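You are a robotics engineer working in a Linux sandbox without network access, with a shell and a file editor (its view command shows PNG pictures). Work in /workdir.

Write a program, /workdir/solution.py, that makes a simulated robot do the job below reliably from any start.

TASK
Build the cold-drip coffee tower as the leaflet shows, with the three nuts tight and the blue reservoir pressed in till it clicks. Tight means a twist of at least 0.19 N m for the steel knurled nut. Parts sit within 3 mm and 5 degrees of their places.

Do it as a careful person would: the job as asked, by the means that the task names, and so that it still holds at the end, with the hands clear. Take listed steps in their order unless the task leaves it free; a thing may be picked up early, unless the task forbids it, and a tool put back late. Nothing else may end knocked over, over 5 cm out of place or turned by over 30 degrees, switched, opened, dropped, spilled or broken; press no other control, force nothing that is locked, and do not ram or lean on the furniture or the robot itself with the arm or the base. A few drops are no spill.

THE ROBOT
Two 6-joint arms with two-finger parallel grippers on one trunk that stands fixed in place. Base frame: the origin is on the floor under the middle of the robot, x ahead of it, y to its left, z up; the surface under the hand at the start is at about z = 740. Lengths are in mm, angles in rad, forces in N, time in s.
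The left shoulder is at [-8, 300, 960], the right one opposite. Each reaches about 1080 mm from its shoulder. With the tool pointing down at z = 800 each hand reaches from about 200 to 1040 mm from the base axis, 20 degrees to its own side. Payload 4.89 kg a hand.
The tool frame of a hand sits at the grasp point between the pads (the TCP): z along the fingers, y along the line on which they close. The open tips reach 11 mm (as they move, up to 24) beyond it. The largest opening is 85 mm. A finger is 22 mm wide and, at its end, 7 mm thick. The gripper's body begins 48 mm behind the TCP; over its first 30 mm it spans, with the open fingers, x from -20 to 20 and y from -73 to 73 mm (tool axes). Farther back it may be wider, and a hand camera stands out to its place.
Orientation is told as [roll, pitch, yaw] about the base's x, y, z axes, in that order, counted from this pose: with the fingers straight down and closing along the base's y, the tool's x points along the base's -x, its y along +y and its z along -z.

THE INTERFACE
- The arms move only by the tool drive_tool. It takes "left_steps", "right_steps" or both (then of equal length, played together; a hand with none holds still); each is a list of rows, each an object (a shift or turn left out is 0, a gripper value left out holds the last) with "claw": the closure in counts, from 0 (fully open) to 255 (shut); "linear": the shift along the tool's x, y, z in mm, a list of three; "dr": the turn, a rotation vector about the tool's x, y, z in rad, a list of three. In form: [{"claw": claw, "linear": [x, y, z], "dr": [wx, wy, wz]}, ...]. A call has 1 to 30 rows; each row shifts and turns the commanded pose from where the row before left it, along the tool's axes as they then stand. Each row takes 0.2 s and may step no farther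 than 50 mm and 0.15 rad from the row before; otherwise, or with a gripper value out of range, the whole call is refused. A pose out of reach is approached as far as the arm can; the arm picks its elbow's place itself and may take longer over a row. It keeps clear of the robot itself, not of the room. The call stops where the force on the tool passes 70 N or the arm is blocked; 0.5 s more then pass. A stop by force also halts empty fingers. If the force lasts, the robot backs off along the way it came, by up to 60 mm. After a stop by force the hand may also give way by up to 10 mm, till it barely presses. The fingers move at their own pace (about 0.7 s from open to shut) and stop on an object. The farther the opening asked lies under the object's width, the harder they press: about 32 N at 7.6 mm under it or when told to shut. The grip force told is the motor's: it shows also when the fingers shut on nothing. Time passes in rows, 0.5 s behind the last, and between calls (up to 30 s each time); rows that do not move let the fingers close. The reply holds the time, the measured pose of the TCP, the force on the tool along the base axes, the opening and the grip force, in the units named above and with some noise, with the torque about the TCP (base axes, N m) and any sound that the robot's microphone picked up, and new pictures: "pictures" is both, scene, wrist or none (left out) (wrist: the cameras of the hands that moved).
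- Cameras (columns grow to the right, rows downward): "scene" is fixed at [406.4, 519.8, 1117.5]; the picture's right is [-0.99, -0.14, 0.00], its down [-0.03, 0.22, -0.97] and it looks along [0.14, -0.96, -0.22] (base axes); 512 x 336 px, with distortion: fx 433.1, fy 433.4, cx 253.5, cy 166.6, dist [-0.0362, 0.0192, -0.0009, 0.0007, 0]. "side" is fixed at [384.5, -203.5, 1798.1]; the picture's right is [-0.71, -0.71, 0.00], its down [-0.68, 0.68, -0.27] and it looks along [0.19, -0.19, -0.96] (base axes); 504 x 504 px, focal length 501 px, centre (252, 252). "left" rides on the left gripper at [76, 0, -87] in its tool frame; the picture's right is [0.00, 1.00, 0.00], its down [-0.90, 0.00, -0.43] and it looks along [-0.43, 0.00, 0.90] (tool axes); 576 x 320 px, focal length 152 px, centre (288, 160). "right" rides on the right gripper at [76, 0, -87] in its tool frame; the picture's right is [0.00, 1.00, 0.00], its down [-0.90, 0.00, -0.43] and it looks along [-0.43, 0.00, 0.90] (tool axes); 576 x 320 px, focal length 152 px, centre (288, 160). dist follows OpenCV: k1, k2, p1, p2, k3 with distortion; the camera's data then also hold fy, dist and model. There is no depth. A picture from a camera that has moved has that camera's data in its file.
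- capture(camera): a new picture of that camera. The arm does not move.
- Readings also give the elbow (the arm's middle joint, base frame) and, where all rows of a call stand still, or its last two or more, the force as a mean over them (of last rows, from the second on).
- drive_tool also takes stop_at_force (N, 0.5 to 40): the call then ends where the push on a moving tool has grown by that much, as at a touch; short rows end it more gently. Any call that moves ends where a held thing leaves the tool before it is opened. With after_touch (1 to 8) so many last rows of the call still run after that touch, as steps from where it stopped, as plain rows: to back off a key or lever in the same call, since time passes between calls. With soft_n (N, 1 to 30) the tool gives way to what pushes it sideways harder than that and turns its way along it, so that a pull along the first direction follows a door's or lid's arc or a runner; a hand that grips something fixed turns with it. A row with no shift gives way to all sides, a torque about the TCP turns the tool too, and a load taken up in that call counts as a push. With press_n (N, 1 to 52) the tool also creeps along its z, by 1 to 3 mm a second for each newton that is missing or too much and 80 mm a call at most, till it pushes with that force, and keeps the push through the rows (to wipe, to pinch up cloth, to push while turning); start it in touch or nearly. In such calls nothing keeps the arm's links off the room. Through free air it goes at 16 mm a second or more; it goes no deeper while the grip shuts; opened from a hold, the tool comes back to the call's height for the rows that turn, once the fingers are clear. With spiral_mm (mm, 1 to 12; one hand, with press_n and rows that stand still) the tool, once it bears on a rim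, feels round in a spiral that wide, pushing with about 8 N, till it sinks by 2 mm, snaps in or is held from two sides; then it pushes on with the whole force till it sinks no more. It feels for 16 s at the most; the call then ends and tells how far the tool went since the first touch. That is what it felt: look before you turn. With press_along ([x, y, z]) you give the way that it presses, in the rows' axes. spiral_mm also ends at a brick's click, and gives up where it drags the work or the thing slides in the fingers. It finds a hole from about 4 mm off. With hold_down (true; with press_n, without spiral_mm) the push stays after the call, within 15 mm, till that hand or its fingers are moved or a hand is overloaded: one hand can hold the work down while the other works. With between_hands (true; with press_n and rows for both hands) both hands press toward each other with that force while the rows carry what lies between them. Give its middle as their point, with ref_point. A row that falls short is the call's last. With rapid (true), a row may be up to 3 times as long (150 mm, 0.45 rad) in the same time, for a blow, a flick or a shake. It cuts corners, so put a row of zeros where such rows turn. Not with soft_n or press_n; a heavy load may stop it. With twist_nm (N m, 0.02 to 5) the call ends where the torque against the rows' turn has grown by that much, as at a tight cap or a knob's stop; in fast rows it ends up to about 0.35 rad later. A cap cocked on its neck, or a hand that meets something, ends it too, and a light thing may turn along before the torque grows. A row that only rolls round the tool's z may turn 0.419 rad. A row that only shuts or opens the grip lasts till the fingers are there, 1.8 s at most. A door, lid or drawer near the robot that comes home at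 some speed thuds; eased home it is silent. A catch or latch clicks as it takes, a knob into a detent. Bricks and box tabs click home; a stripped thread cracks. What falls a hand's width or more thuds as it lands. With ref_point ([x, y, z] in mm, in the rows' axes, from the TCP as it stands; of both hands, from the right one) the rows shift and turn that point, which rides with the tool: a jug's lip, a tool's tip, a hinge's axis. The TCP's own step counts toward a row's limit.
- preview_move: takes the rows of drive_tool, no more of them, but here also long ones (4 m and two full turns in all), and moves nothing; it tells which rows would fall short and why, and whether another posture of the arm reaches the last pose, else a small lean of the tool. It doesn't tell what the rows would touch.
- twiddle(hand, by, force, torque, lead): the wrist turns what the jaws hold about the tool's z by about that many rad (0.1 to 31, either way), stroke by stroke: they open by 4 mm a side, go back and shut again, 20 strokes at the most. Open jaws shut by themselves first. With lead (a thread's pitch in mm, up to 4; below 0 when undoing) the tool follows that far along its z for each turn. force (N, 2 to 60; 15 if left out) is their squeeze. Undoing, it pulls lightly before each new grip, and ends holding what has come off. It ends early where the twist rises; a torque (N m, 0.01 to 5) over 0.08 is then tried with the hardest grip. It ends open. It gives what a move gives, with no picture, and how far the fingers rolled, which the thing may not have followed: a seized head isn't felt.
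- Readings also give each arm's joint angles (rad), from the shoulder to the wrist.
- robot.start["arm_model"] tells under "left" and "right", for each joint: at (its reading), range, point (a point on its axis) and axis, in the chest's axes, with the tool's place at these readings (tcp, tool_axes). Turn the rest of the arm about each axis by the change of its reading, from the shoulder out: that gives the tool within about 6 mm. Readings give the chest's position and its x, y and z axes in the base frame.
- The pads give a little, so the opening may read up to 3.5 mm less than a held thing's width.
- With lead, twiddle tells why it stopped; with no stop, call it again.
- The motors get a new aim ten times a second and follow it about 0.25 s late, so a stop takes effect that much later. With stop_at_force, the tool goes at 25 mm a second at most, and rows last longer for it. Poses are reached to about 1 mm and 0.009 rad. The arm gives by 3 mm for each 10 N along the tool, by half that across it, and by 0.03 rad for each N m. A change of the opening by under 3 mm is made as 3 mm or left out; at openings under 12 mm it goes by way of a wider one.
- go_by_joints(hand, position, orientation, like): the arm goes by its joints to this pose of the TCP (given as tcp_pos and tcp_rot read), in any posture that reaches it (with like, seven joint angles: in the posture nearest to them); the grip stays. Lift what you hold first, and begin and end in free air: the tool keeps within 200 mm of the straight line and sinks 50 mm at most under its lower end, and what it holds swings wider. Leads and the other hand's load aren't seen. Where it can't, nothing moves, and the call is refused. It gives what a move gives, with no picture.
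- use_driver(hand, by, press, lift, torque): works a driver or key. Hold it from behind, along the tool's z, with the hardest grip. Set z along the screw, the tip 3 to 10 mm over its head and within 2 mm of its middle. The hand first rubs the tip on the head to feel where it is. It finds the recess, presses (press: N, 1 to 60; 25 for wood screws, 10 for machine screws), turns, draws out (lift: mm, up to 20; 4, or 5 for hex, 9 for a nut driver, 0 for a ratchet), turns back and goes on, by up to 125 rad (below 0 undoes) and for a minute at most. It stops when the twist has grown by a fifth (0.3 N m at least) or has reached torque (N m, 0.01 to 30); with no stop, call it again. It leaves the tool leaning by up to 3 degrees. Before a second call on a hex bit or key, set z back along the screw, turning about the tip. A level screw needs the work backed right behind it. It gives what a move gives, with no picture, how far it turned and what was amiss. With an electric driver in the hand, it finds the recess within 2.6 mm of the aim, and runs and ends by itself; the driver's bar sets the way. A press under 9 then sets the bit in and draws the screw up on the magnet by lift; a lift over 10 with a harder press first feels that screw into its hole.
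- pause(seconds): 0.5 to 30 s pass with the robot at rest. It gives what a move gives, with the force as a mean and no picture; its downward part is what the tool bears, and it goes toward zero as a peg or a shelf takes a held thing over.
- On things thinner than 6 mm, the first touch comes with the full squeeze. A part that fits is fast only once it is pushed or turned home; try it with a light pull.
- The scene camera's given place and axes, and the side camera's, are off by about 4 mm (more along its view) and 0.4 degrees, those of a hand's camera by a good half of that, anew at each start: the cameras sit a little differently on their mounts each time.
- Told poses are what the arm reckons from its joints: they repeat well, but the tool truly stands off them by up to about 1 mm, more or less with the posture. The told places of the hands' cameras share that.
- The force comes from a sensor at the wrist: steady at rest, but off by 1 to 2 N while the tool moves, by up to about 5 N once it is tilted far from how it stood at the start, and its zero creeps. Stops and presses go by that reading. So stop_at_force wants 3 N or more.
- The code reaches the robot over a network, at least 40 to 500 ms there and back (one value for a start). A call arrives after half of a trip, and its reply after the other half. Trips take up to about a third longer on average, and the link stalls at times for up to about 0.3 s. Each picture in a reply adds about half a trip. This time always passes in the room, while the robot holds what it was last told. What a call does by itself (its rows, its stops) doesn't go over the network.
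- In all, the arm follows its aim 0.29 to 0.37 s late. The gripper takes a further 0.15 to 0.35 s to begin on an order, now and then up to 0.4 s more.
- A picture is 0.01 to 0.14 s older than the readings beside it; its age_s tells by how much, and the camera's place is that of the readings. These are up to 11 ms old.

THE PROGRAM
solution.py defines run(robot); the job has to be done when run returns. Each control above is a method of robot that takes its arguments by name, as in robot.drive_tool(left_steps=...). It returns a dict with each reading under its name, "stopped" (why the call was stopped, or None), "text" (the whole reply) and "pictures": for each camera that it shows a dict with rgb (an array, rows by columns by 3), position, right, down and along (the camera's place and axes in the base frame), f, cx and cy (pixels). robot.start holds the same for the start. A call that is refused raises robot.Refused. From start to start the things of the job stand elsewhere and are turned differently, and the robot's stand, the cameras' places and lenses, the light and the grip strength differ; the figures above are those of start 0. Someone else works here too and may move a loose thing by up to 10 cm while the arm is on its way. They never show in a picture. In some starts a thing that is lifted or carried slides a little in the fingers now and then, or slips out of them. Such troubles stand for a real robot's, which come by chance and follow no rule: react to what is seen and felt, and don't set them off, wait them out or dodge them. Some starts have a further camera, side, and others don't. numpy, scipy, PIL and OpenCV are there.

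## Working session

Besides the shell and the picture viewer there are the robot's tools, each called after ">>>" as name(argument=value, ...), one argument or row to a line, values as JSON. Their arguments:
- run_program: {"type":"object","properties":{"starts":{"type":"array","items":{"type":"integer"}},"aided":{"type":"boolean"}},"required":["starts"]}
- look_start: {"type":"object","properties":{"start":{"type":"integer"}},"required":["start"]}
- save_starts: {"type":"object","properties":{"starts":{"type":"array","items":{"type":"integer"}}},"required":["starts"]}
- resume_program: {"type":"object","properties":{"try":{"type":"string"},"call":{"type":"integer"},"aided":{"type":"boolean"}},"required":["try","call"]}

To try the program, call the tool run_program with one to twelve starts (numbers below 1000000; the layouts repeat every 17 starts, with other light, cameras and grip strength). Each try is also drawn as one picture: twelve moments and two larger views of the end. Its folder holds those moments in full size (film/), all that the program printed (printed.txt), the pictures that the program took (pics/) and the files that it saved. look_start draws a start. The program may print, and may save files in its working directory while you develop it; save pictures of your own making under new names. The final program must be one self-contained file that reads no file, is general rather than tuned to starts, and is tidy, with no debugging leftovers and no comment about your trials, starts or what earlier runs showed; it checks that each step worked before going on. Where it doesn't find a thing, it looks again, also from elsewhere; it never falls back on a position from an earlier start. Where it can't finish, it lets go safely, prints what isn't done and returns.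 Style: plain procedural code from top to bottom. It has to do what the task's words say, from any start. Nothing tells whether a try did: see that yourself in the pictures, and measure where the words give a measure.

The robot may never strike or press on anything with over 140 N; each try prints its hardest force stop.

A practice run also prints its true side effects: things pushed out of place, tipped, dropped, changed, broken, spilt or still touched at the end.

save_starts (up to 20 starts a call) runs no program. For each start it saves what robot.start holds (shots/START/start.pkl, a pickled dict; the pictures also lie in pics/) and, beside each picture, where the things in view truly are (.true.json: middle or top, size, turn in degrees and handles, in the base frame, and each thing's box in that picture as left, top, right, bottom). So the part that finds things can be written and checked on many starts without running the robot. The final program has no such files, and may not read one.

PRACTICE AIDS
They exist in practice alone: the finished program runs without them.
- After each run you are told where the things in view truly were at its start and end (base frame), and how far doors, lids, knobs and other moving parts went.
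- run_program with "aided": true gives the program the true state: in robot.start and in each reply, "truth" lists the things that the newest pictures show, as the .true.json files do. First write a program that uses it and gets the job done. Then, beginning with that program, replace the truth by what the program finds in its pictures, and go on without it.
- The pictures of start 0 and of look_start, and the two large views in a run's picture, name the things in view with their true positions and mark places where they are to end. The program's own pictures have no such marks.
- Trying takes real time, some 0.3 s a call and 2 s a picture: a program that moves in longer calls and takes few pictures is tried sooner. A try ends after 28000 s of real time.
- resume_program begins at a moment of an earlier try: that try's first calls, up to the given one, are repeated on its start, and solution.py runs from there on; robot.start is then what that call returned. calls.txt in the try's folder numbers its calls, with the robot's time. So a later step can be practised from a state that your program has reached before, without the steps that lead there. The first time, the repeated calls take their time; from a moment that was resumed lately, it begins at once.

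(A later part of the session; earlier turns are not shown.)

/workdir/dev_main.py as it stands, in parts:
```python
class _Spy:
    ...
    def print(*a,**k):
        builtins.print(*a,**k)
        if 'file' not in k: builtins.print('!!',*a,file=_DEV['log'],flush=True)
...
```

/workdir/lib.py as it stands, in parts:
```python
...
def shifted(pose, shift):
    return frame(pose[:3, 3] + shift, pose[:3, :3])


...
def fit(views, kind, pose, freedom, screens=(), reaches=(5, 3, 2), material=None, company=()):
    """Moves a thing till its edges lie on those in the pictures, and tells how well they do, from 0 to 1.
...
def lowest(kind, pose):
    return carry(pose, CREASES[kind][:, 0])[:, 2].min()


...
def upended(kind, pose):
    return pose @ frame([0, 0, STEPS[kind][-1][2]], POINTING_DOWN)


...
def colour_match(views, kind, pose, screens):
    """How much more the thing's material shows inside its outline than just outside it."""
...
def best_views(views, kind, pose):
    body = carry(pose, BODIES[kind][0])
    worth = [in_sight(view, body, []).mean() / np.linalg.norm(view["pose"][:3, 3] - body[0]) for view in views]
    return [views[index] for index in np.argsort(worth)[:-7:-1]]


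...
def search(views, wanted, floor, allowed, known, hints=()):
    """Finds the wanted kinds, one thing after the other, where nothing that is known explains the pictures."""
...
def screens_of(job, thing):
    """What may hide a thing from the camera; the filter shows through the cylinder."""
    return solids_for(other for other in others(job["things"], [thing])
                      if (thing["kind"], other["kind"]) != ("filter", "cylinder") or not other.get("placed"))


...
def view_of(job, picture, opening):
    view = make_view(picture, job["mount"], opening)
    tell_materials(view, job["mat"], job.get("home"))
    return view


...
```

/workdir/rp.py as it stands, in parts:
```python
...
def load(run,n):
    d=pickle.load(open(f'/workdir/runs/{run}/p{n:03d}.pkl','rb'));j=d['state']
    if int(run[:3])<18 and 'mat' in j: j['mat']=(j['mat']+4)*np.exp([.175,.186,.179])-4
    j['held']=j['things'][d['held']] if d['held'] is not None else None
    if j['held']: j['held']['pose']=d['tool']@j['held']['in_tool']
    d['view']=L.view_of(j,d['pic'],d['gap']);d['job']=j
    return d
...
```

```bash
cd /workdir && cat tfind.py; cat > tflip2.py <<'E'
from rp import *
def pair(V,j,t):
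    k=t['kind'];S=L.screens_of(j,t);up=L.upended(k,t['pose']);up=L.shifted(up,(L.lowest(k,t['pose'])-L.lowest(k,up))*L.UP)
    V=L.best_views(V,k,t['pose']);r=[]
    for g in (t['pose'],up):
        p,s=L.fit(V,k,g,L.SLIDING,S);r.append(s+.5*L.colour_match(V,k,p,S))
    return r[0]-r[1]
import re,collections
D=collections.defaultdict(list)
for s in (0,1,2,3,4,5,6,8,10,11,14):
    run=f'017_start{s}';n=int(re.search(r'pic (\d+)',open(f'runs/{run}/log.txt').read()).group(1))
    j=load(run,n)['job'];V=[L.view_of(j,pickle.load(open(f'runs/{run}/p{i:03d}.pkl','rb'))['pic'],85) for i in range(12)]
    for t in j['things']:
        if t['kind'] in('nut','spreader','cover','cylinder','filter','dripper') and t['pose'][2,2]>.999: D[t['kind']].append(round(pair(V,j,t),2))
for k in D: print(k,sorted(map(float,D[k])))
for ns,n in (((130,131,132,133),134),((143,144,145,146,147,148,149,150,151),152),((152,153,154,155),156)):
    j=load('017_start11',n)['job'];V=[load('017_start11',i)['view'] for i in ns]
    print([(np.round(t['pose'][:2,3]),round(pair(V,j,t),2)) for t in j['things'] if t['kind']=='nut' and t['pose'][2,2]>.999])
E
python3 tflip2.py
```

```text
from label import *
import time,os
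def find_all(V,log=True):
    t=time.time()
    mat=L.mat_colour(V[:3],(450,-560),(780,-250))
    for v in V[:3]: L.tell_materials(v,mat)
    fl=L.floor_grid((380,-480),(920,0),4)
    tw=L.search(V[:3],['tower'],fl,np.ones(fl.shape[:2]),[])[0]
    T=tw['pose'];mat=L.mat_colour(V,T[:2,3]+[-300,-370],T[:2,3]+[240,85])
    for v in V: L.tell_materials(v,mat,T[:3,3])
    T2,sc=L.locate(V,'tower',T,[])
    fl=L.floor_grid(T[:2,3]+[-360,-410],T[:2,3]+[280,200],4);rel=fl-T[:3,3]
    al=L.on_bench(T[:3,3],fl)
    F=L.search(V,L.KIT,fl,al,[dict(kind='tower',pose=T2)])
    return [dict(kind='tower',pose=T2,score=sc,all=[],first=tw['score'])]+F,time.time()-t
if __name__=='__main__':
  for s in map(int,sys.argv[1:]):
    V,m=survey(s);F,t=find_all(V);TT=truth_things(tr.truth(s));txt=''
    for f in F:
        e=min([L.differs(f['kind'],f['pose'],p) for k,p in TT if k==f['kind']]+[999])
        others=[sc for p,sc in f['all'] if all(L.differs(f['kind'],p,g['pose'])>8 for g in F if g['kind']==f['kind'])]
        tilt=np.degrees(np.arccos(min(f['pose'][2,2],1)))
        
        if f['score']>.85 and f['score']-max(others+[0])>.15 and not 3<e<999 and tilt<.1: continue
        txt+=f" {f['kind'][:3]} {f['score']:.2f}/{max(others+[0]):.2f}"+(f" e{e:.0f}" if 3<e<999 else '')+(f" t{tilt:.0f} z{L.lowest(f['kind'],f['pose'])-740:.0f}" if tilt>.1 else '')+';'
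    print(s,f'{t:.0f}s',len(F),txt,flush=True)
    pickle.dump([(f['kind'],f['pose']) for f in F],open(f'data/found{s}.pkl','wb'))
    cv2.imwrite(f'v/f{s}.png',np.vstack([whole(V[i],[(f['kind'],f['pose']) for f in F],k=1.6) [:330,100:820] for i in (4,6)]))
spreader [0.04, 0.09, 0.11, 0.11, 0.15, 0.16, 0.18, 0.2, 0.23, 0.24, 0.29]
dripper [0.41, 0.42, 0.43, 0.43, 0.46, 0.53, 0.53, 0.54, 0.55, 0.58]
cover [0.37, 0.39, 0.41, 0.42, 0.43, 0.43, 0.47, 0.47, 0.48, 0.5, 0.51]
cylinder [0.24, 0.29, 0.3, 0.33, 0.36, 0.38, 0.39, 0.39, 0.4, 0.4, 0.4]
filter [0.52, 0.56, 0.56, 0.57, 0.59, 0.63, 0.69, 0.69, 0.71, 0.77, 0.84]
nut [0.08, 0.15, 0.16, 0.16, 0.16, 0.17, 0.18, 0.19, 0.19, 0.19, 0.2, 0.2, 0.2, 0.22, 0.23, 0.25, 0.25, 0.25, 0.26, 0.28, 0.28, 0.28, 0.28, 0.29, 0.29, 0.3, 0.31, 0.31, 0.33, 0.33, 0.34, 0.35]
[(array([ 484., -507.]), np.float64(0.45)), (array([ 486., -140.]), np.float64(0.52)), (array([ 562., -346.]), np.float64(-0.17))]
[(array([ 484., -507.]), np.float64(0.39)), (array([ 560., -353.]), np.float64(-0.16))]
[(array([ 484., -507.]), np.float64(0.43)), (array([ 558., -353.]), np.float64(-0.03))]
```

```bash
cd /workdir && ls && wc -l src/*.py && cat src/60_act.py
```

```text
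__pycache__
ba.pkl
ba.py
base.py
cal.py
col.py
cols.pkl
data
dev_geo.py
dev_hooks.py
dev_main.py
dev_peek.py
dev_prev.py
dev_track.py
dims.py
dims2.py
e1.py
e2.py
e3.py
e4.py
e5.py
e6.py
e7.py
ed.py
fake.py
fing.pkl
fing.py
fitcol.py
geo.py
handcases.pkl
kin.py
label.py
labels.pkl
lg
lib.py
mk
mkhand.py
par.sh
pics
plotc.py
rp.py
runs
sc.py
shots
showf.py
solution.py
src
src_016
src_017
start0
tedge.py
tedge2.py
tedge3.py
tfake.py
tfind.py
tflip.py
tflip2.py
thand.py
thand0.pkl
thand1.pkl
thand2.py
tinh.py
tinh2.py
tmap.py
tmat.py
tmc.py
tmc2.py
tmount.py
tnb.py
towers.pkl
towers.py
tplan.py
tr.py
tseat.py
tsim.py
tst.py
v
viz.py
    87 src/00_head.py
   131 src/05_parts.py
   129 src/10_arm.py
    82 src/20_move.py
    66 src/25_route.py
   178 src/30_see.py
   299 src/35_find.py
    95 src/40_world.py
   186 src/45_look.py
   129 src/50_plan.py
   169 src/55_choose.py
   296 src/60_act.py
   186 src/70_run.py
  2033 total


# ---------------------------------------------------------------- taking and putting

def feel_to(job, goal, step, limit, rest=0):
    """Moves toward the goal till the tool meets something; tells whether it did."""
    stopped = drive(job, rows_through(job["aim"], line(job["aim"], goal, step)) + [{}] * rest, stop_at_force=limit)
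    note("  feel", np.round(here(job)[:3, 3] - goal[:3, 3], 1), force(job), stopped[:14]) if stopped else None  # dev
    check_grip(job)
    return bool(stopped)


def has_lost_grip(job):
    return job["held"] is not None and not -5.0 < gap(job) - job["held"]["grip"]["width"] < 2.5


def check_grip(job):
    if has_lost_grip(job):
        raise Trouble(f"the {job['held']['kind']} is not between the fingers")


def confirm(job, thing, views):
    """Checks that the newest view shows a thing where it was thought to be; gives the small motion by which it is off."""
    kind, pose, screens = thing["kind"], thing["pose"], screens_of(job, thing)
    freedom = np.diag([0.7, 0.7, 0.4, 0, 0, 0.01] if at_rest(kind, pose) is not None else [1, 1, 1, 0.02, 0.02, 0.02])
    near, score = fit(views[-1:], kind, pose, freedom, screens, (3, 2, 2))
    far, far_score = fit(views[-1:], kind, pose, 6 * freedom, screens, (7, 5, 3, 2))
    match = colour_match(views[-1:], kind, near, screens)
    note(f"  confirm {score:.2f} {far_score:.2f} {match:.2f}", np.round(near[:3, 3] - pose[:3, 3], 1), *[np.round(far[:3, 3] - pose[:3, 3], 1)] * int(far_score > score + 0.05))  # dev
    if score + 0.5 * match < LEAST_MATCH or (far_score > score + 0.14 and differs(kind, near, far) > 3.5):
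        raise Trouble(f"the {kind} is not where it was")
    return fit(views, kind, pose, freedom, screens, (3, 2, 2))[0] @ np.linalg.inv(pose)


def pinched(kind, in_tool):
    """A thing's pose in the tool once the pads have centred it and turned it flat against themselves."""
    if kind in STEPS:
        middle, axis = middle_of(kind, in_tool), unit(in_tool[:3, 2] * [1, 0, 1])
    else:
        middle, axis = carry(in_tool, [45, 0, 6]), unit(in_tool[:3, 2] * [1, 0, 1])
    side = np.array([0, np.sign(in_tool[1, 1]), 0])
    axes = np.stack([np.cross(side, axis), side, axis], 1)
    return frame(middle * [1, 0, 1] - axes @ carry(np.linalg.inv(in_tool), middle), axes)


def reach_for(job, thing, grip, hold):
    """Brings the open fingers round a thing, looking at it twice on the way; gives the motion by which it was off."""
    kind, tool = thing["kind"], hold["pose"] @ grip["tool"]
    outside = shifted(tool, -hold["back"] * tool[:3, 2])
    travel(job, shifted(outside, hold["rise"] * UP), rest=2, opening=hold["opening"])
    views = [look(job)]
    if feel_to(job, shifted(confirm(job, thing, views) @ outside, (25 if hold["back"] else 45) * UP), 5, 6):
        raise Trouble(f"something is in the way to the {kind}")
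    motion = confirm(job, thing, views + [look(job)])
    thing["pose"] = motion @ thing["pose"]
    if any(feel_to(job, motion @ goal, 4, 5) for goal in [outside] * bool(hold["back"]) + [tool]):
        if apart(here(job), motion @ tool)[0] > 2.5:
            raise Trouble(f"the fingers met something at the {kind}")
        move(job, shifted(here(job), 1.2 * UP))
    return motion


def pick_up(job, thing, grip, hold):
    kind, motion = thing["kind"], reach_for(job, thing, grip, hold)
    before = here(job)
    drive(job, [{"claw": 255}])
    thing.update(grip=grip, taken=hold, in_tool=pinched(kind, np.linalg.inv(before) @ motion @ hold["pose"]))
    job["held"] = thing
    note(f"  grip gap {gap(job):.1f} of {grip['width']}", force(job))  # dev
    check_grip(job)
    if feel_to(job, nudged(job, 10 * UP), 2.5, 15):
        move(job, before)
        let_go(job, hold["opening"])
        raise Trouble(f"the {kind} does not come free")
    dev_drop(job, hold)  # dev
    move(job, nudged(job, (hold["rise"] - 9) * UP), 14, rest=2)
    see_in_hand(job, [look(job)], 1.0)


def held_poses(held, tool, view, doubt):
    """The poses that a held thing may have: the known one, then slid, swung and upended ones, each fitted to the view."""
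    kind, pose, (x, y, z) = held["kind"], tool @ held["in_tool"], tool[:3, :3].T
    pads = carry(tool, [0, 0, finger_tip(held["grip"]["width"]) - 8])

    def fitted(guess, shift, angle, reaches, slide=np.zeros(3)):
        lever = pads - middle_of(kind, guess)
        freedom = [np.r_[way, 0, 0, 0] for way in (shift * x, 0.15 * y, shift * z, slide)] \
            + [np.r_[np.cross(lever, axis), axis] for axis in (angle * y, 0.002 * x, 0.002 * z)]
        return fit([view], kind, guess, np.array(freedom), (), reaches)

    swing = 0.015 if kind == "sleeve" else 0.005
    yield fitted(pose, 0.6 * doubt, swing * doubt, (3, 2, 2))
    for way in [-UP] + [sign * pose[:3, 2] for sign in (-1, 1) if pose[2, 2] < 0.9]:
        way = unit(way - y * (way @ y))
        for length in range(2, 33, 3):
            yield fitted(shifted(pose, length * way), 0.5, 1.5 * swing, (3, 2, 2), 1.5 * way)
    for angle in (-0.3, -0.18, -0.08, 0, 0.08, 0.18, 0.3):
        yield fitted(frame(pads, turn(angle * y)) @ shifted(pose, -pads), 0.7, 0.04, (4, 3, 2))
    if kind == "nut":
        yield fitted(upended(kind, pose), 0.7, swing, (3, 2, 2))


def see_in_hand(job, views, doubt=0.4):
    pass


def upright_at(job, seat):
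    """The pose of the tool that brings the held thing to its seat with the least turn."""
    held = job["held"]
    pose = here(job) @ held["in_tool"]
    axes = axes_along(pose[:3, 2]).T @ pose[:3, :3] if held["kind"] in STEPS else seat[:3, :3]
    return frame(seat[:3, 3], axes) @ np.linalg.inv(held["in_tool"])


def seen_seat(job, step, views):
    """The seat where these views show it, which makes up for what the arm is off by in this posture."""
    motion, score = fit_tower(job, views, 1.2, 0.01, (4, 3, 2))
    mouth = carry(seat_of(job, step), step["entry"] * UP)
    seen = carry(motion, mouth)
    if score < 0.4 or np.linalg.norm(seen - mouth) > 3.5:
        return None
    receiver = receiver_of(job, step)
    if receiver["kind"] != "tower":
        guess, screens = motion @ receiver["pose"], solids_for(thing for thing in built(job) if thing is not receiver)
        pose, score = fit([past_load(job, view) for view in views], receiver["kind"], guess, np.diag([0.7, 0.7, 0.4, 0, 0, 0]), screens, (3, 2))
        note(f"  receiver {score:.2f}", np.round(pose[:3, 3] - guess[:3, 3], 1))  # dev
        seen += pose[:3, 3] - guess[:3, 3]
    shift_tower(job, motion)
    return frame(seen - step["entry"] * UP, tower_pose(job)[:3, :3])


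def rise_clear(job, limit=None, also=()):
    """Goes straight up till the fingers are free to open and shut; with a force limit, it tells whether it got stuck."""
    balls = carried_balls(job) if job["held"] else np.concatenate([hand_balls(85), hand_balls(40), hand_balls(0)])
    column = [nudged(job, height * UP) for height in range(0, 300, 10)]
    rooms = clearance(column, balls, solids_of(job) + list(also))
    top = column[np.argmax(rooms >= min(12, rooms.max()))] if rooms.max() > 0 else column[0]
    return feel_to(job, top, 5, limit) if limit else move(job, top, 12)


def let_go(job, opening, back=0):
    held = job["held"]
    held["pose"] = here(job) @ held["in_tool"]
    job["held"] = None
    set_opening(job, opening)
    if back:
        feel_to(job, nudged(job, -back * here(job)[:3, 2]), 5, 10)
    note(f"  opened {gap(job):.1f}", force(job))  # dev
    feel_to(job, nudged(job, 20 * UP), 4, 10)


def held_at(job):
    """Where the foot of the held thing is."""
    return (here(job) @ job["held"]["in_tool"])[:3, 3]


def aim_for(job, foot):
    """The commanded pose that takes the foot of the held thing to this point, without a turn."""
    return frame(foot - held_at(job) + here(job)[:3, 3], job["aim"][:3, :3])


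def enter(job, step, seat):
    """Lowers the held thing past the rim that takes it; each landing on the rim rules out the places round it."""
    held, mouth, sink = job["held"], carry(seat, step["entry"] * UP), min(step["entry"] / 2, 4.0)
    offsets = floor_grid((-8, -8), (8.1, 8.1), 0.25) * [1, 1, 0]
    along_view = unit((mouth - (here(job) @ CAMERA)[:3, 3]) * [1, 1, 0])
    belief = (1 + (offsets @ along_view / 3.0) ** 2 + (offsets @ np.cross(UP, along_view) / 1.6) ** 2) ** -2.5
    for attempt in range(24):
        offset = offsets.reshape(-1, 3)[np.argmax(gaussian_filter(belief, 2.5))]
        follow(job, [aim_for(job, [*(mouth + offset)[:2], held_at(job)[2]])])
        touched = feel_to(job, aim_for(job, mouth + offset - (sink + 1.5) * UP), 0.8, 3)
        landed = held_at(job) - mouth
        note("  poke", np.round([landed @ along_view, landed @ np.cross(UP, along_view), landed[2]], 1))  # dev
        if not touched or landed[2] < -sink:
            return
        for place, doubt in ((landed * [1, 1, 0], 0.85), (offset, 0.4)):
            belief *= 1 - doubt * np.exp(-np.linalg.norm(offsets - place, axis=-1) ** 4)
        if landed[2] > 3:
            held["in_tool"] = np.linalg.inv(here(job)) @ shifted(here(job) @ held["in_tool"], -landed[2] * UP)
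        move(job, nudged(job, max(3.5 - landed[2], 3.5) * UP), rest=1)
        if attempt % 4 == 3 or landed[2] > 3:
            see_in_hand(job, [look(job)], 0.2)
    raise Trouble(f"the {held['kind']} finds no way in")


def lower_to(job, step, seat, unloaded):
    """Lowers the held thing bit by bit till it rests; it gives way to pushes from the side, and is wiggled where it catches."""
    wiggles, caught = 0, None
    while wiggles < 26:
        left = held_at(job)[2] - seat[2, 3]
        quick = left > 7 and not wiggles
        touched = feel_to(job, nudged(job, -(min(left - 4, 25) if quick else min(left + 6, 12)) * UP), 3 if quick else 1, 4.5, rest=2)
        if touched:
            drive(job, [{}] * 2)
        push, now = (force(job) - unloaded) * [1, 1, 0], held_at(job)[2] - seat[2, 3]
        note(f"  down {now:.1f}" + "T" * touched, *[np.round(push[:2], 1)] * int(np.linalg.norm(push) > 0.8))  # dev
        if now < -5 or (touched and now < (2.5 if wiggles < 4 else min(step["entry"] - 3, 12)) and np.linalg.norm(push) < 2.5):
            return
        if not touched or not wiggles or now < caught[1] - 2:
            wiggles, caught = 0, (job["aim"], now)
        if np.linalg.norm(push) > 0.8:
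            move(job, nudged(job, unit(push) * min(0.35 * np.linalg.norm(push), 1.2)))
            caught = (job["aim"], now)
        if touched:
            wiggles += 1
            foot, side = held_at(job), spun(frame(), 137 * wiggles)[:3, 0] * (0.5 + 0.035 * wiggles)
            twist = turn((0.006 + 0.0004 * wiggles) * (wiggles % 3 - 1) * (wiggles > 3) * (step["kind"] == "plate") * UP)
            follow(job, [nudged(job, 2 * UP), frame(foot + side + 2 * UP, twist) @ shifted(caught[0], -foot)])
    raise Trouble(f"the {step['kind']} does not go down")


def aside(job, tool):
    """A pose beside this one from which much of the tower shows past the hand and its load."""
    poses = [shifted(tool, 60 * way + height * UP) for way in ring(0) for height in (0, 30)]
    view, counts = past_load(job, job["view"]), []
    for pose, room in zip(poses, clearance(poses, carried_balls(job), solids_of(job))):
        eye = pose @ job["mount"]
        points = outline("tower", tower_pose(job), eye[:3, 3])[0]
        counts.append((room > 13) * in_sight(dict(view, pose=eye), points, []).sum() / np.linalg.norm(eye[:3, 3] - points.mean(0)))
    return poses[np.argmax(counts)] if max(counts) else tool


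def hover(job, step, hold):
    """Brings the held thing over its seat, and gives that seat as it is seen from there."""
    turned = np.linalg.inv(hold["seat"]) @ hold["pose"]
    for _ in range(2):
        seat = seat_of(job, step)
        travel(job, aside(job, shifted(seat @ turned @ job["held"]["grip"]["tool"], hold["rise"] * UP)), rest=2)
        views = [look(job)]
        see_in_hand(job, views)
        seat = seen_seat(job, step, views)
        if seat is not None:
            tool = upright_at(job, seat @ turned)
            travel(job, shifted(tool, hold["rise"] * UP))
            if feel_to(job, shifted(tool, (step["entry"] + 14) * UP), 5, 6, rest=2):
                raise Trouble("something is in the way to the seat")
            views.append(look(job))
            see_in_hand(job, views)
            seat = seen_seat(job, step, views)
        if seat is not None:
            return seat @ turned
        rise_clear(job)
        measure_tower(job)
    raise Trouble("the tower is not seen where it should be")


def insert(job, step, hold):
    """Carries the held thing to its seat on the tower and lowers it till it rests there."""
    seat = hover(job, step, hold)
    tool = upright_at(job, seat)
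    move(job, shifted(tool, (held_at(job)[2] - seat[2, 3]) * UP), rest=3)
    unloaded = force(job)
    if step["kind"] == "nut":
        feel_to(job, aim_for(job, carry(seat, -8 * UP)), 0.8, 3)
    else:
        enter(job, step, seat)
        if step["fall"]:
            feel_to(job, nudged(job, (seat[2, 3] + step["fall"] - held_at(job)[2]) * UP), 3, 5)
        else:
            lower_to(job, step, seat, unloaded)
    note("  seat", np.round(held_at(job) - seat[:3, 3], 1))  # dev


def twiddle(job, by, **options):
    """Turns the held nut by about this angle; tells why that was stopped, if it was."""
    job["reply"] = job["robot"].twiddle(hand="right", by=by, force=15, lead=np.copysign(1.25, by), **options)
    job["aim"] = here(job)
    note("  twiddle", np.round(here(job)[:3, 3], 1), job["reply"]["stopped"], job["reply"].get("fingers rolled"), job["reply"].get("heard"), gap(job))  # dev
    return job["reply"]["stopped"]


def screw_down(job):
    """Runs the nut down its thread till it is tight; one that binds early is taken off again."""
    rolled, stopped = 0.0, None
    while not stopped and rolled < 90:
        stopped = twiddle(job, 31, torque=NUT_TORQUE)
        rolled += max(abs(job["reply"]["fingers rolled"]), 1)
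    if stopped and "torque asked" in stopped and rolled > 25:
        return
    while stopped and rolled > -10 and not twiddle(job, -31):
        rolled -= max(abs(job["reply"]["fingers rolled"]), 1)
    drive(job, [{"claw": 255}])
    raise Trouble("the nut does not screw down")


def press_home(job):
    """Presses the reservoir into the dripper till it is heard to snap in."""
    down = (here(job)[:3, :3].T @ -UP).tolist()
    for options in ({"press_n": 32}, {"press_n": 36, "spiral_mm": 3}, {"press_n": 45}):
        if "snap" in job["heard"] or "click" in job["heard"]:
            return
        drive(job, [{}] * 10, press_along=down, **options)
        job["aim"] = here(job)
        note("  press", np.round(here(job)[:3, 3], 1), job["reply"]["stopped"], force(job), job["heard"])  # dev
    if "snap" not in job["heard"] and "click" not in job["heard"]:
        raise Trouble("the reservoir does not click in")
```

```bash
cd /workdir && cat src/70_run.py && cat src/55_choose.py
```

```text
# ---------------------------------------------------------------- the job

FASTENINGS = {"nut": screw_down, "reservoir": press_home}


def set_down(job, hold):
    held = job["held"]
    travel(job, shifted(hold["pose"] @ held["grip"]["tool"], hold["rise"] * UP), rest=2)
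    see_in_hand(job, [look(job)])
    tool = hold["pose"] @ np.linalg.inv(held["in_tool"])
    if not feel_to(job, shifted(tool, 6 * UP), 5, 5):
        feel_to(job, shifted(tool, -6 * UP), 1.0, 3.5)
    let_go(job, hold["opening"], hold["back"])
    rise_clear(job)
    held.update(pose=hold["pose"], inspected=hold["pose"][2, 2] > 0.999)


def push_free(job, thing):
    """Shoves a thing that cannot be gripped where it is."""
    start, end = plan_push(job, thing)
    note("push", thing["kind"], np.round(start[:3, 3]), np.round(end[:3, 3] - start[:3, 3]), np.round(start[:3, 2], 2))  # dev
    travel(job, shifted(start, rise_to_safety(start, hand_balls(0)) * UP), opening=0)
    if not feel_to(job, start, 5, 5):
        feel_to(job, end, 3, 8)
        feel_to(job, between(job["aim"], start, 0.1), 3, 8)
    rise_clear(job, 10)


def free_hand(job):
    """Brings the hand up out of trouble, and puts down what it still holds."""
    held = job["held"]
    if has_lost_grip(job):
        job.update(held=None, unsure=held_at(job))
        forget(job, [held])
        set_opening(job, held["grip"]["width"] + WIDER_TO_LET_GO)
    if rise_clear(job, 12) and job["held"]:
        let_go(job, held["grip"]["width"] + WIDER_TO_LET_GO)
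        forget(job, [held])
        rise_clear(job, 12)
    if job["held"]:
        world = surroundings(job, [held])
        holds = (best_hold(held["kind"], pose, held["grip"], WIDER_TO_TAKE, world) for pose in parking_poses(job, held))
        set_down(job, next(filter(None, holds), held["taken"]))


def home_of(job, step):
    """Where a step's part ends up."""
    return shifted(seat_of(job, step), (NUT_HOME - step["height"]) * UP * (step["kind"] == "nut"))


def seen_near(job, kind, guess, views):
    """A part's pose near a guess on the tower, and how well the views bear that out."""
    screens = screens_of(job, {"kind": kind})
    pose, score = fit(views, kind, guess, np.diag([1, 1, 1.5, 0.03, 0.03, 0.005]), screens, (4, 3, 2))
    match = colour_match(views, kind, pose, screens)
    note(f"  seen {score:.2f} {match:.2f}", np.round(pose[:3, 3] - guess[:3, 3], 1), round(differs(kind, pose, guess), 1))  # dev
    return pose, score + 0.5 * match


def is_seated(job, step, views):
    """Whether these views show a step's part in its place; if they do, it counts as built."""
    kind, home = step["kind"], home_of(job, step)
    motion, tower_score = fit_tower(job, views, 1.5, 0.01, (4, 3, 2))
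    pose, score = seen_near(job, kind, motion @ home, views)
    if tower_score < 0.4 or score < SEEN_WELL or differs(kind, pose, motion @ home) > 3.5:
        return False
    job["things"].append({"kind": kind, "pose": home, "placed": True})
    shift_tower(job, motion)
    note("  seated", true_offset(job, job["things"][-1]))  # dev
    return True


def look_again(job, step):
    """Looks where something went wrong; tells whether the step's part has ended up in its place all the same."""
    kind, spot = step["kind"], job["unsure"]
    if np.linalg.norm((spot - tower_pose(job)[:3, 3])[:2]) < 110:
        views = measure_tower(job)
        if kind in missing(job):
            views = look_around(job, middle_of(kind, home_of(job, step)), 3) + views
            heights = np.arange(0, step["entry"] + 15, 5)
            fits = [seen_near(job, kind, shifted(home_of(job, step), height * UP), views) for height in heights]
            pose, score = max(fits, key=lambda result: result[1])
            if (job["fastened"] or kind not in FASTENINGS) and score < fits[0][1] + 0.06 and is_seated(job, step, views):
                return True
            if score > SEEN_WELL:
                job["things"].append({"kind": kind, "pose": pose, "score": score, "inspected": True})
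                return False
    search_near(job, spot)
    return False


def fit_part(job, step, plan):
    """Takes the held part to its seat, fastens it and lets go; tells whether it is then seen there."""
    thing, seat = job["held"], seat_of(job, step)
    job.update(heard="", unsure=seat[:3, 3], fastened=False)
    insert(job, step, dict(plan["put"], seat=shifted(seat, step["fall"] * UP)))
    if step["kind"] in FASTENINGS:
        FASTENINGS[step["kind"]](job)
    job["fastened"] = True
    forget(job, [thing])
    let_go(job, max(plan["put"]["opening"], gap(job)))
    rise_clear(job, also=solids_at(step["kind"], home_of(job, step)))
    set_opening(job, 85)
    return is_seated(job, step, [look(job)])


def make_move(job, step):
    """Makes the next move toward a step; tells whether the step is done."""
    kind = step["kind"]
    if not any(thing["kind"] == kind for thing in loose_parts(job)):
        find_missing(job, [kind])
    if not any(thing["kind"] == kind for thing in loose_parts(job)):
        job["unsure"] = seat_of(job, step)[:3, 3]
        raise Trouble(f"no {kind} is to be found")
    thing, plan, final = choose_move(job, step)
    job["unsure"] = middle_of(thing["kind"], thing["pose"])
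    if not thing.get("inspected") and (not plan or thing["score"] < 0.7 or thing["pose"][2, 2] < 0.999):
        return False
    if not plan:
        push_free(job, thing)
        return False
    note(thing["kind"], "final" if final else "park", plan["grip"]["lean"], f"{plan['take']['room']:.0f}/{plan['put']['room']:.0f}", np.round(thing["pose"][:3, 3]), f"tilt {np.degrees(np.arccos(min(thing['pose'][2, 2], 1))):.0f} t={job['reply']['time']:.0f}")  # dev
    pick_up(job, thing, plan["grip"], plan["take"])
    if final:
        return fit_part(job, step, plan)
    set_down(job, plan["put"])
    job["unsure"] = None
    return False


def do_step(job, step):
    """Works at a step till it is seen to be done. After each trouble it looks again, after every third at the whole bench."""
    job.update(unsure=None, fastened=False)
    troubles, upset = 0, False
    if step["kind"] == "plate":
        measure_tower(job)
    for _ in range(24):
        try:
            if upset:
                free_hand(job)
            if upset and troubles % 3 == 0:
                survey(job)
            upset = False
            if job["unsure"] is not None and look_again(job, step):
                return
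            job["unsure"] = None
            if make_move(job, step):
                return
        except (Trouble, job["robot"].Refused) as trouble:
            print(f"{step['kind']}: {trouble}")
            dev_trouble(job)  # dev
            troubles, upset = troubles + 1, True
            if troubles > 9:
                break
    raise Trouble(f"the {step['kind']} could not be fitted")


def move_left_hand_aside(robot):
    start = tool_pose(robot.start, "left")
    raised = frame([*start[:2, 3], max(start[2, 3], 1100)], start[:3, :3])
    rows = rows_through(start, line(start, raised, 45) + line(raised, frame([450, 250, 1300], start[:3, :3]), 45))
    for first in range(0, len(rows), 30):
        robot.drive_tool(left_steps=rows[first:first + 30])


def run(robot):
    job = {"robot": robot, "reply": robot.start, "aim": tool_pose(robot.start), "things": [], "held": None, "heard": ""}
    done = 0
    try:
        move_left_hand_aside(robot)
        first_survey(job)
        find_missing(job, KIT)
        for step in LEAFLET:
            do_step(job, step)
            done += 1
        print("The tower is built.")
    except (Trouble, robot.Refused) as trouble:
        print(f"Giving up: {trouble}. Not fitted: {', '.join(step['kind'] for step in LEAFLET[done:])}.")
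    try:
        if job["things"]:
            free_hand(job)
            travel(job, frame(job["home"] + [-110, -160, 300], tool_axes(0, 0)))
    except (Trouble, robot.Refused) as trouble:
        print(f"The hand could not be cleared: {trouble}")


# ---------------------------------------------------------------- choosing what to move

def step_for(kind, onto, height, entry, rod=None, fall=0):
    """A part, the kind of thing that takes it, its height over the table, and how far above that it enters."""
    return {"kind": kind, "onto": onto, "height": height, "entry": entry, "rod": rod, "fall": fall}


LEAFLET = [step_for("carafe", "tower", 14, 8)] \
    + [step_for("sleeve", "tower", 22, ROD_TOP - 22, rod) for rod in range(3)] \
    + [step_for("plate", "tower", 106, ROD_TOP - 106), step_for("cylinder", "plate", 102, 16),
       step_for("filter", "cylinder", 122, 42, fall=8), step_for("spreader", "cylinder", 157.5, 6.5)] \
    + [step_for("sleeve", "tower", 118, ROD_TOP - 118, rod) for rod in range(3)] \
    + [step_for("plate", "tower", 202, ROD_TOP - 202)] \
    + [step_for("nut", "tower", ROD_TOP - 2, 2, rod) for rod in range(3)] \
    + [step_for("dripper", "plate", 190, 13), step_for("reservoir", "dripper", 220, 12), step_for("cover", "reservoir", 291.5, 6.5)]
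NUT_HOME, NUT_TORQUE = 214.0, 0.3
SHOVE = 55.0


def receiver_of(job, step):
    return [thing for thing in built(job) if thing["kind"] == step["onto"]][-1]


def seat_of(job, step):
    place = receiver_of(job, step)["pose"] @ (frame() if step["rod"] is None else ARMS[step["rod"]])
    return frame([*place[:2, 3], TABLE + step["height"]], tower_pose(job)[:3, :3])


def ways_to_put(job, step):
    """A function that gives the hold at a step's seat for each grip. A nut has to be held along its axis."""
    kind, seat = step["kind"], shifted(seat_of(job, step), step["fall"] * UP)
    holds = holds_at(kind, seat, WIDER_TO_LET_GO, surroundings(job), 230 if kind == "carafe" else step["entry"] + 22)
    return lambda grip: None if kind == "nut" and grip["lean"] else holds(grip)


def ways_to_take(job, thing, tight, without=()):
    """A function that gives the hold on a thing for each grip. In a tight place it tries narrower and slanted ones."""
    kind, pose, world = thing["kind"], thing["pose"], surroundings(job, [thing, *without], tight)
    if not tight:
        return holds_at(kind, pose, WIDER_TO_TAKE, world)
    narrow, slanted = holds_at(kind, pose, WIDER_IF_TIGHT, world), holds_at(kind, pose, 20, world, skews=(-25, 25))
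    return lambda grip: narrow(grip) or (slanted(grip) if abs(pose[2, 2]) < 0.7 else None)


def free_spots(job, thing):
    """Places on the bench with the most room round them, and well away from the wall."""
    spots = floor_grid(job["home"][:2] + [BENCH_FRONT + 70, WALL + 120], job["home"][:2] + [LEAFLET_FOOT - 60, 170], 15)
    spots = spots[on_bench(job["home"], spots)]
    firm, loose = surroundings(job, [thing])
    room = np.min([distance_to(solid, spots + 10 * UP) for solid in firm[1:] + loose], 0)
    worth = np.minimum(room, 110) - 0.5 * np.maximum(job["home"][1] + WALL + 240 - spots[:, 1], 0) \
        - 0.5 * np.maximum(430 - spots[:, 0], 0) - 1000 * (room < (80 if thing["kind"] == "plate" else 50))
    chosen = []
    for index in np.argsort(-worth):
        if worth[index] > -500 and len(chosen) < 4 and all(np.linalg.norm(spots[index] - spot) > 70 for spot in chosen):
            chosen.append(spots[index])
    return chosen


def parking_poses(job, thing):
    """Steady poses for a thing on free parts of the bench: upright ones first, then lying ones."""
    kind, spots = thing["kind"], free_spots(job, thing)
    upright = [spun(frame(), yaw) for yaw in range(0, 120 if kind == "plate" else 1, 30) if kind not in ("dripper", "reservoir")]
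    lying = [spun(frame(), yaw) @ frame(axes=turn([0, tilt, 0]))
             for tilt in resting_tilts(kind) if np.sin(tilt) > 0.95 for yaw in range(0, 360, 45)]
    return [shifted(pose, spot - [*middle_of(kind, pose)[:2], lowest(kind, pose)])
            for poses in (upright, lying) for spot in spots for pose in poses]


def plan_parking(job, thing, take, onward=None):
    """A move to a free place from which the thing can go on to its seat, or else can be gripped most nearly from its top."""
    kind, world = thing["kind"], surroundings(job, [thing])
    grips, stopgaps = [grip for grip in grips_for(kind) if take(grip)], []
    later_grips = [grip for grip in grips_for(kind) if grips and onward and onward(grip)]
    for pose in parking_poses(job, thing) if grips else ():
        holds = holds_at(kind, pose, WIDER_TO_TAKE, world)
        plan = plan_move(grips, take, holds)
        if plan and (not onward or any(map(holds, later_grips))):
            return plan
        if plan:
            steep_first = sorted(grips_for(kind), key=lambda grip: abs(grip["lean"]))
            stopgaps.append((next(abs(grip["lean"]) for grip in steep_first if holds(grip)), plan))
    return min(stopgaps, key=lambda stopgap: stopgap[0])[1] if stopgaps else None


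def things_on(job, thing):
    """The loose parts that lie on this one or lean on it."""
    lifted, middle = solids_at(thing["kind"], shifted(thing["pose"], 6 * UP)), middle_of(thing["kind"], thing["pose"])
    return [other for other in others(loose_parts(job), [thing]) if middle_of(other["kind"], other["pose"])[2] > middle[2]
            and min(distance_to(solid, carry(other["pose"], skin_points(other["kind"]))).min() for solid in lifted) < 0]


def in_the_way(job, thing, tight):
    """The loose parts that keep the hand from a thing."""
    parts = others(loose_parts(job), [thing])
    take = ways_to_take(job, thing, tight, parts)
    for grip in filter(take, grips_for(thing["kind"])):
        way = way_out(take(grip)["pose"] @ grip["tool"], take(grip)["back"], take(grip)["rise"])
        near = [part for part in parts if clearance(way, hand_balls(round(take(grip)["opening"])), solids_for([part])).min() < LEAST_ROOM]
        if len(near) == 1:
            yield near[0]
            parts = others(parts, near)


def choose_move(job, step):
    """The next move toward a step: the thing to take, the plan for it if any, and whether it goes to its seat."""
    kind, put = step["kind"], ways_to_put(job, step)
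    things = sorted((thing for thing in loose_parts(job) if thing["kind"] == kind), key=lambda thing: -thing["score"])
    bare = [thing for thing in things if not things_on(job, thing)]
    for tight in (False, True):
        takes, best = [ways_to_take(job, thing, tight) for thing in bare], None
        for thing, take in zip(bare, takes):
            plan = not (best and best[1]["worth"] > 11) and plan_move(grips_for(kind), take, put)
            if plan and (not best or plan["worth"] > best[1]["worth"]):
                best = thing, plan, True
        if best:
            return best
        for thing, take in zip(bare, takes):
            plan = plan_parking(job, thing, take, put)
            if plan:
                return thing, plan, False
        for thing in things:
            for other in things_on(job, thing) or in_the_way(job, thing, tight):
                plan = plan_parking(job, other, ways_to_take(job, other, tight))
                if plan:
                    return other, plan, False
    return (things_on(job, things[0]) or things)[0], None, False


def shoves(job, thing, solids):
    """The ways to shove a thing toward free room, the best first: where it is met, the way off it there, the shove."""
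    kind, pose = thing["kind"], thing["pose"]
    skin, middle = carry(pose, skin_points(kind)), middle_of(kind, pose)
    ends = carry(pose, np.outer([0, STEPS[kind][-1][2]], UP)) if kind in STEPS and abs(pose[2, 2]) < 0.7 else []
    points = np.array([[*point[:2], skin[:, 2].min()] for point in [middle, *ends]])
    solids = [solid for solid in solids if distance_to(solid, points[0] - 2 * UP) > 1]

    def freedom(shift):
        x, y, _ = (points + shift - job["home"]).T
        room = np.min([distance_to(solid, points + shift + 8 * UP) for solid in solids], 0)
        return np.mean(np.minimum(room, 30) + 0.2 * np.minimum(y - WALL, 200) + np.minimum(x - BENCH_FRONT, 50))

    found = [(points[0], -way, SHOVE * way) for way in ring(12)]
    for end in points[1:]:
        out = unit(end - points[0])
        found += [(end, out, -SHOVE * turn(angle * UP) @ out) for angle in (0, 0.3, -0.3, 0.6, -0.6)]
    found = [(spot, out, shove) for spot, out, shove in found if freedom(shove) > freedom(0 * UP) + 1
             and min(distance_to(solid, skin + share * shove).min() for solid in solids for share in (0.3, 0.6, 1)) > -1]
    return sorted(found, key=lambda stroke: -freedom(stroke[2]))


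def plan_push(job, thing):
    """The start and the end of a stroke by which the shut fingers shove a thing toward free room."""
    world, own, balls = surroundings(job, [thing], True), solids_for([thing]), hand_balls(0)
    slants = [tool_axes(yaw, lean) for lean in (0, 25, -25, 45, -45, 60) for yaw in range(0, 360, 30)]
    for (spot, out, shove), side, axes in product(shoves(job, thing, world[0] + world[1]), (0, 6, -6), slants):
        hand = balls[:, :3] @ axes.T
        low = hand[:, 2] - balls[:, 3]
        origin = spot + side * np.cross(UP, out) - [*hand[low < low.min() + 7, :2].mean(0), low.min() - 3]
        backs = np.arange(6, 110, 3)[:, None] * out
        gaps = np.min([distance_to(solid, origin + hand + backs[:, None]) - balls[:, 3] for solid in own], (0, 2))
        start = frame(origin + backs[np.argmax(gaps > 3.5)], axes)
        end, rise = shifted(start, shove), rise_to_safety(start, balls)
        if room_for([start, end], 0, world).min() >= LEAST_ROOM and clearance(way_out(start, 0, rise), balls, own).min() > 2 \
                and room_for(way_out(start, 0, rise) + line(start, end) + way_out(end, 0, rise), 0, world).min() >= LEAST_ROOM:
            return start, end
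    raise Trouble(f"the fingers cannot get at the {thing['kind']}")
```

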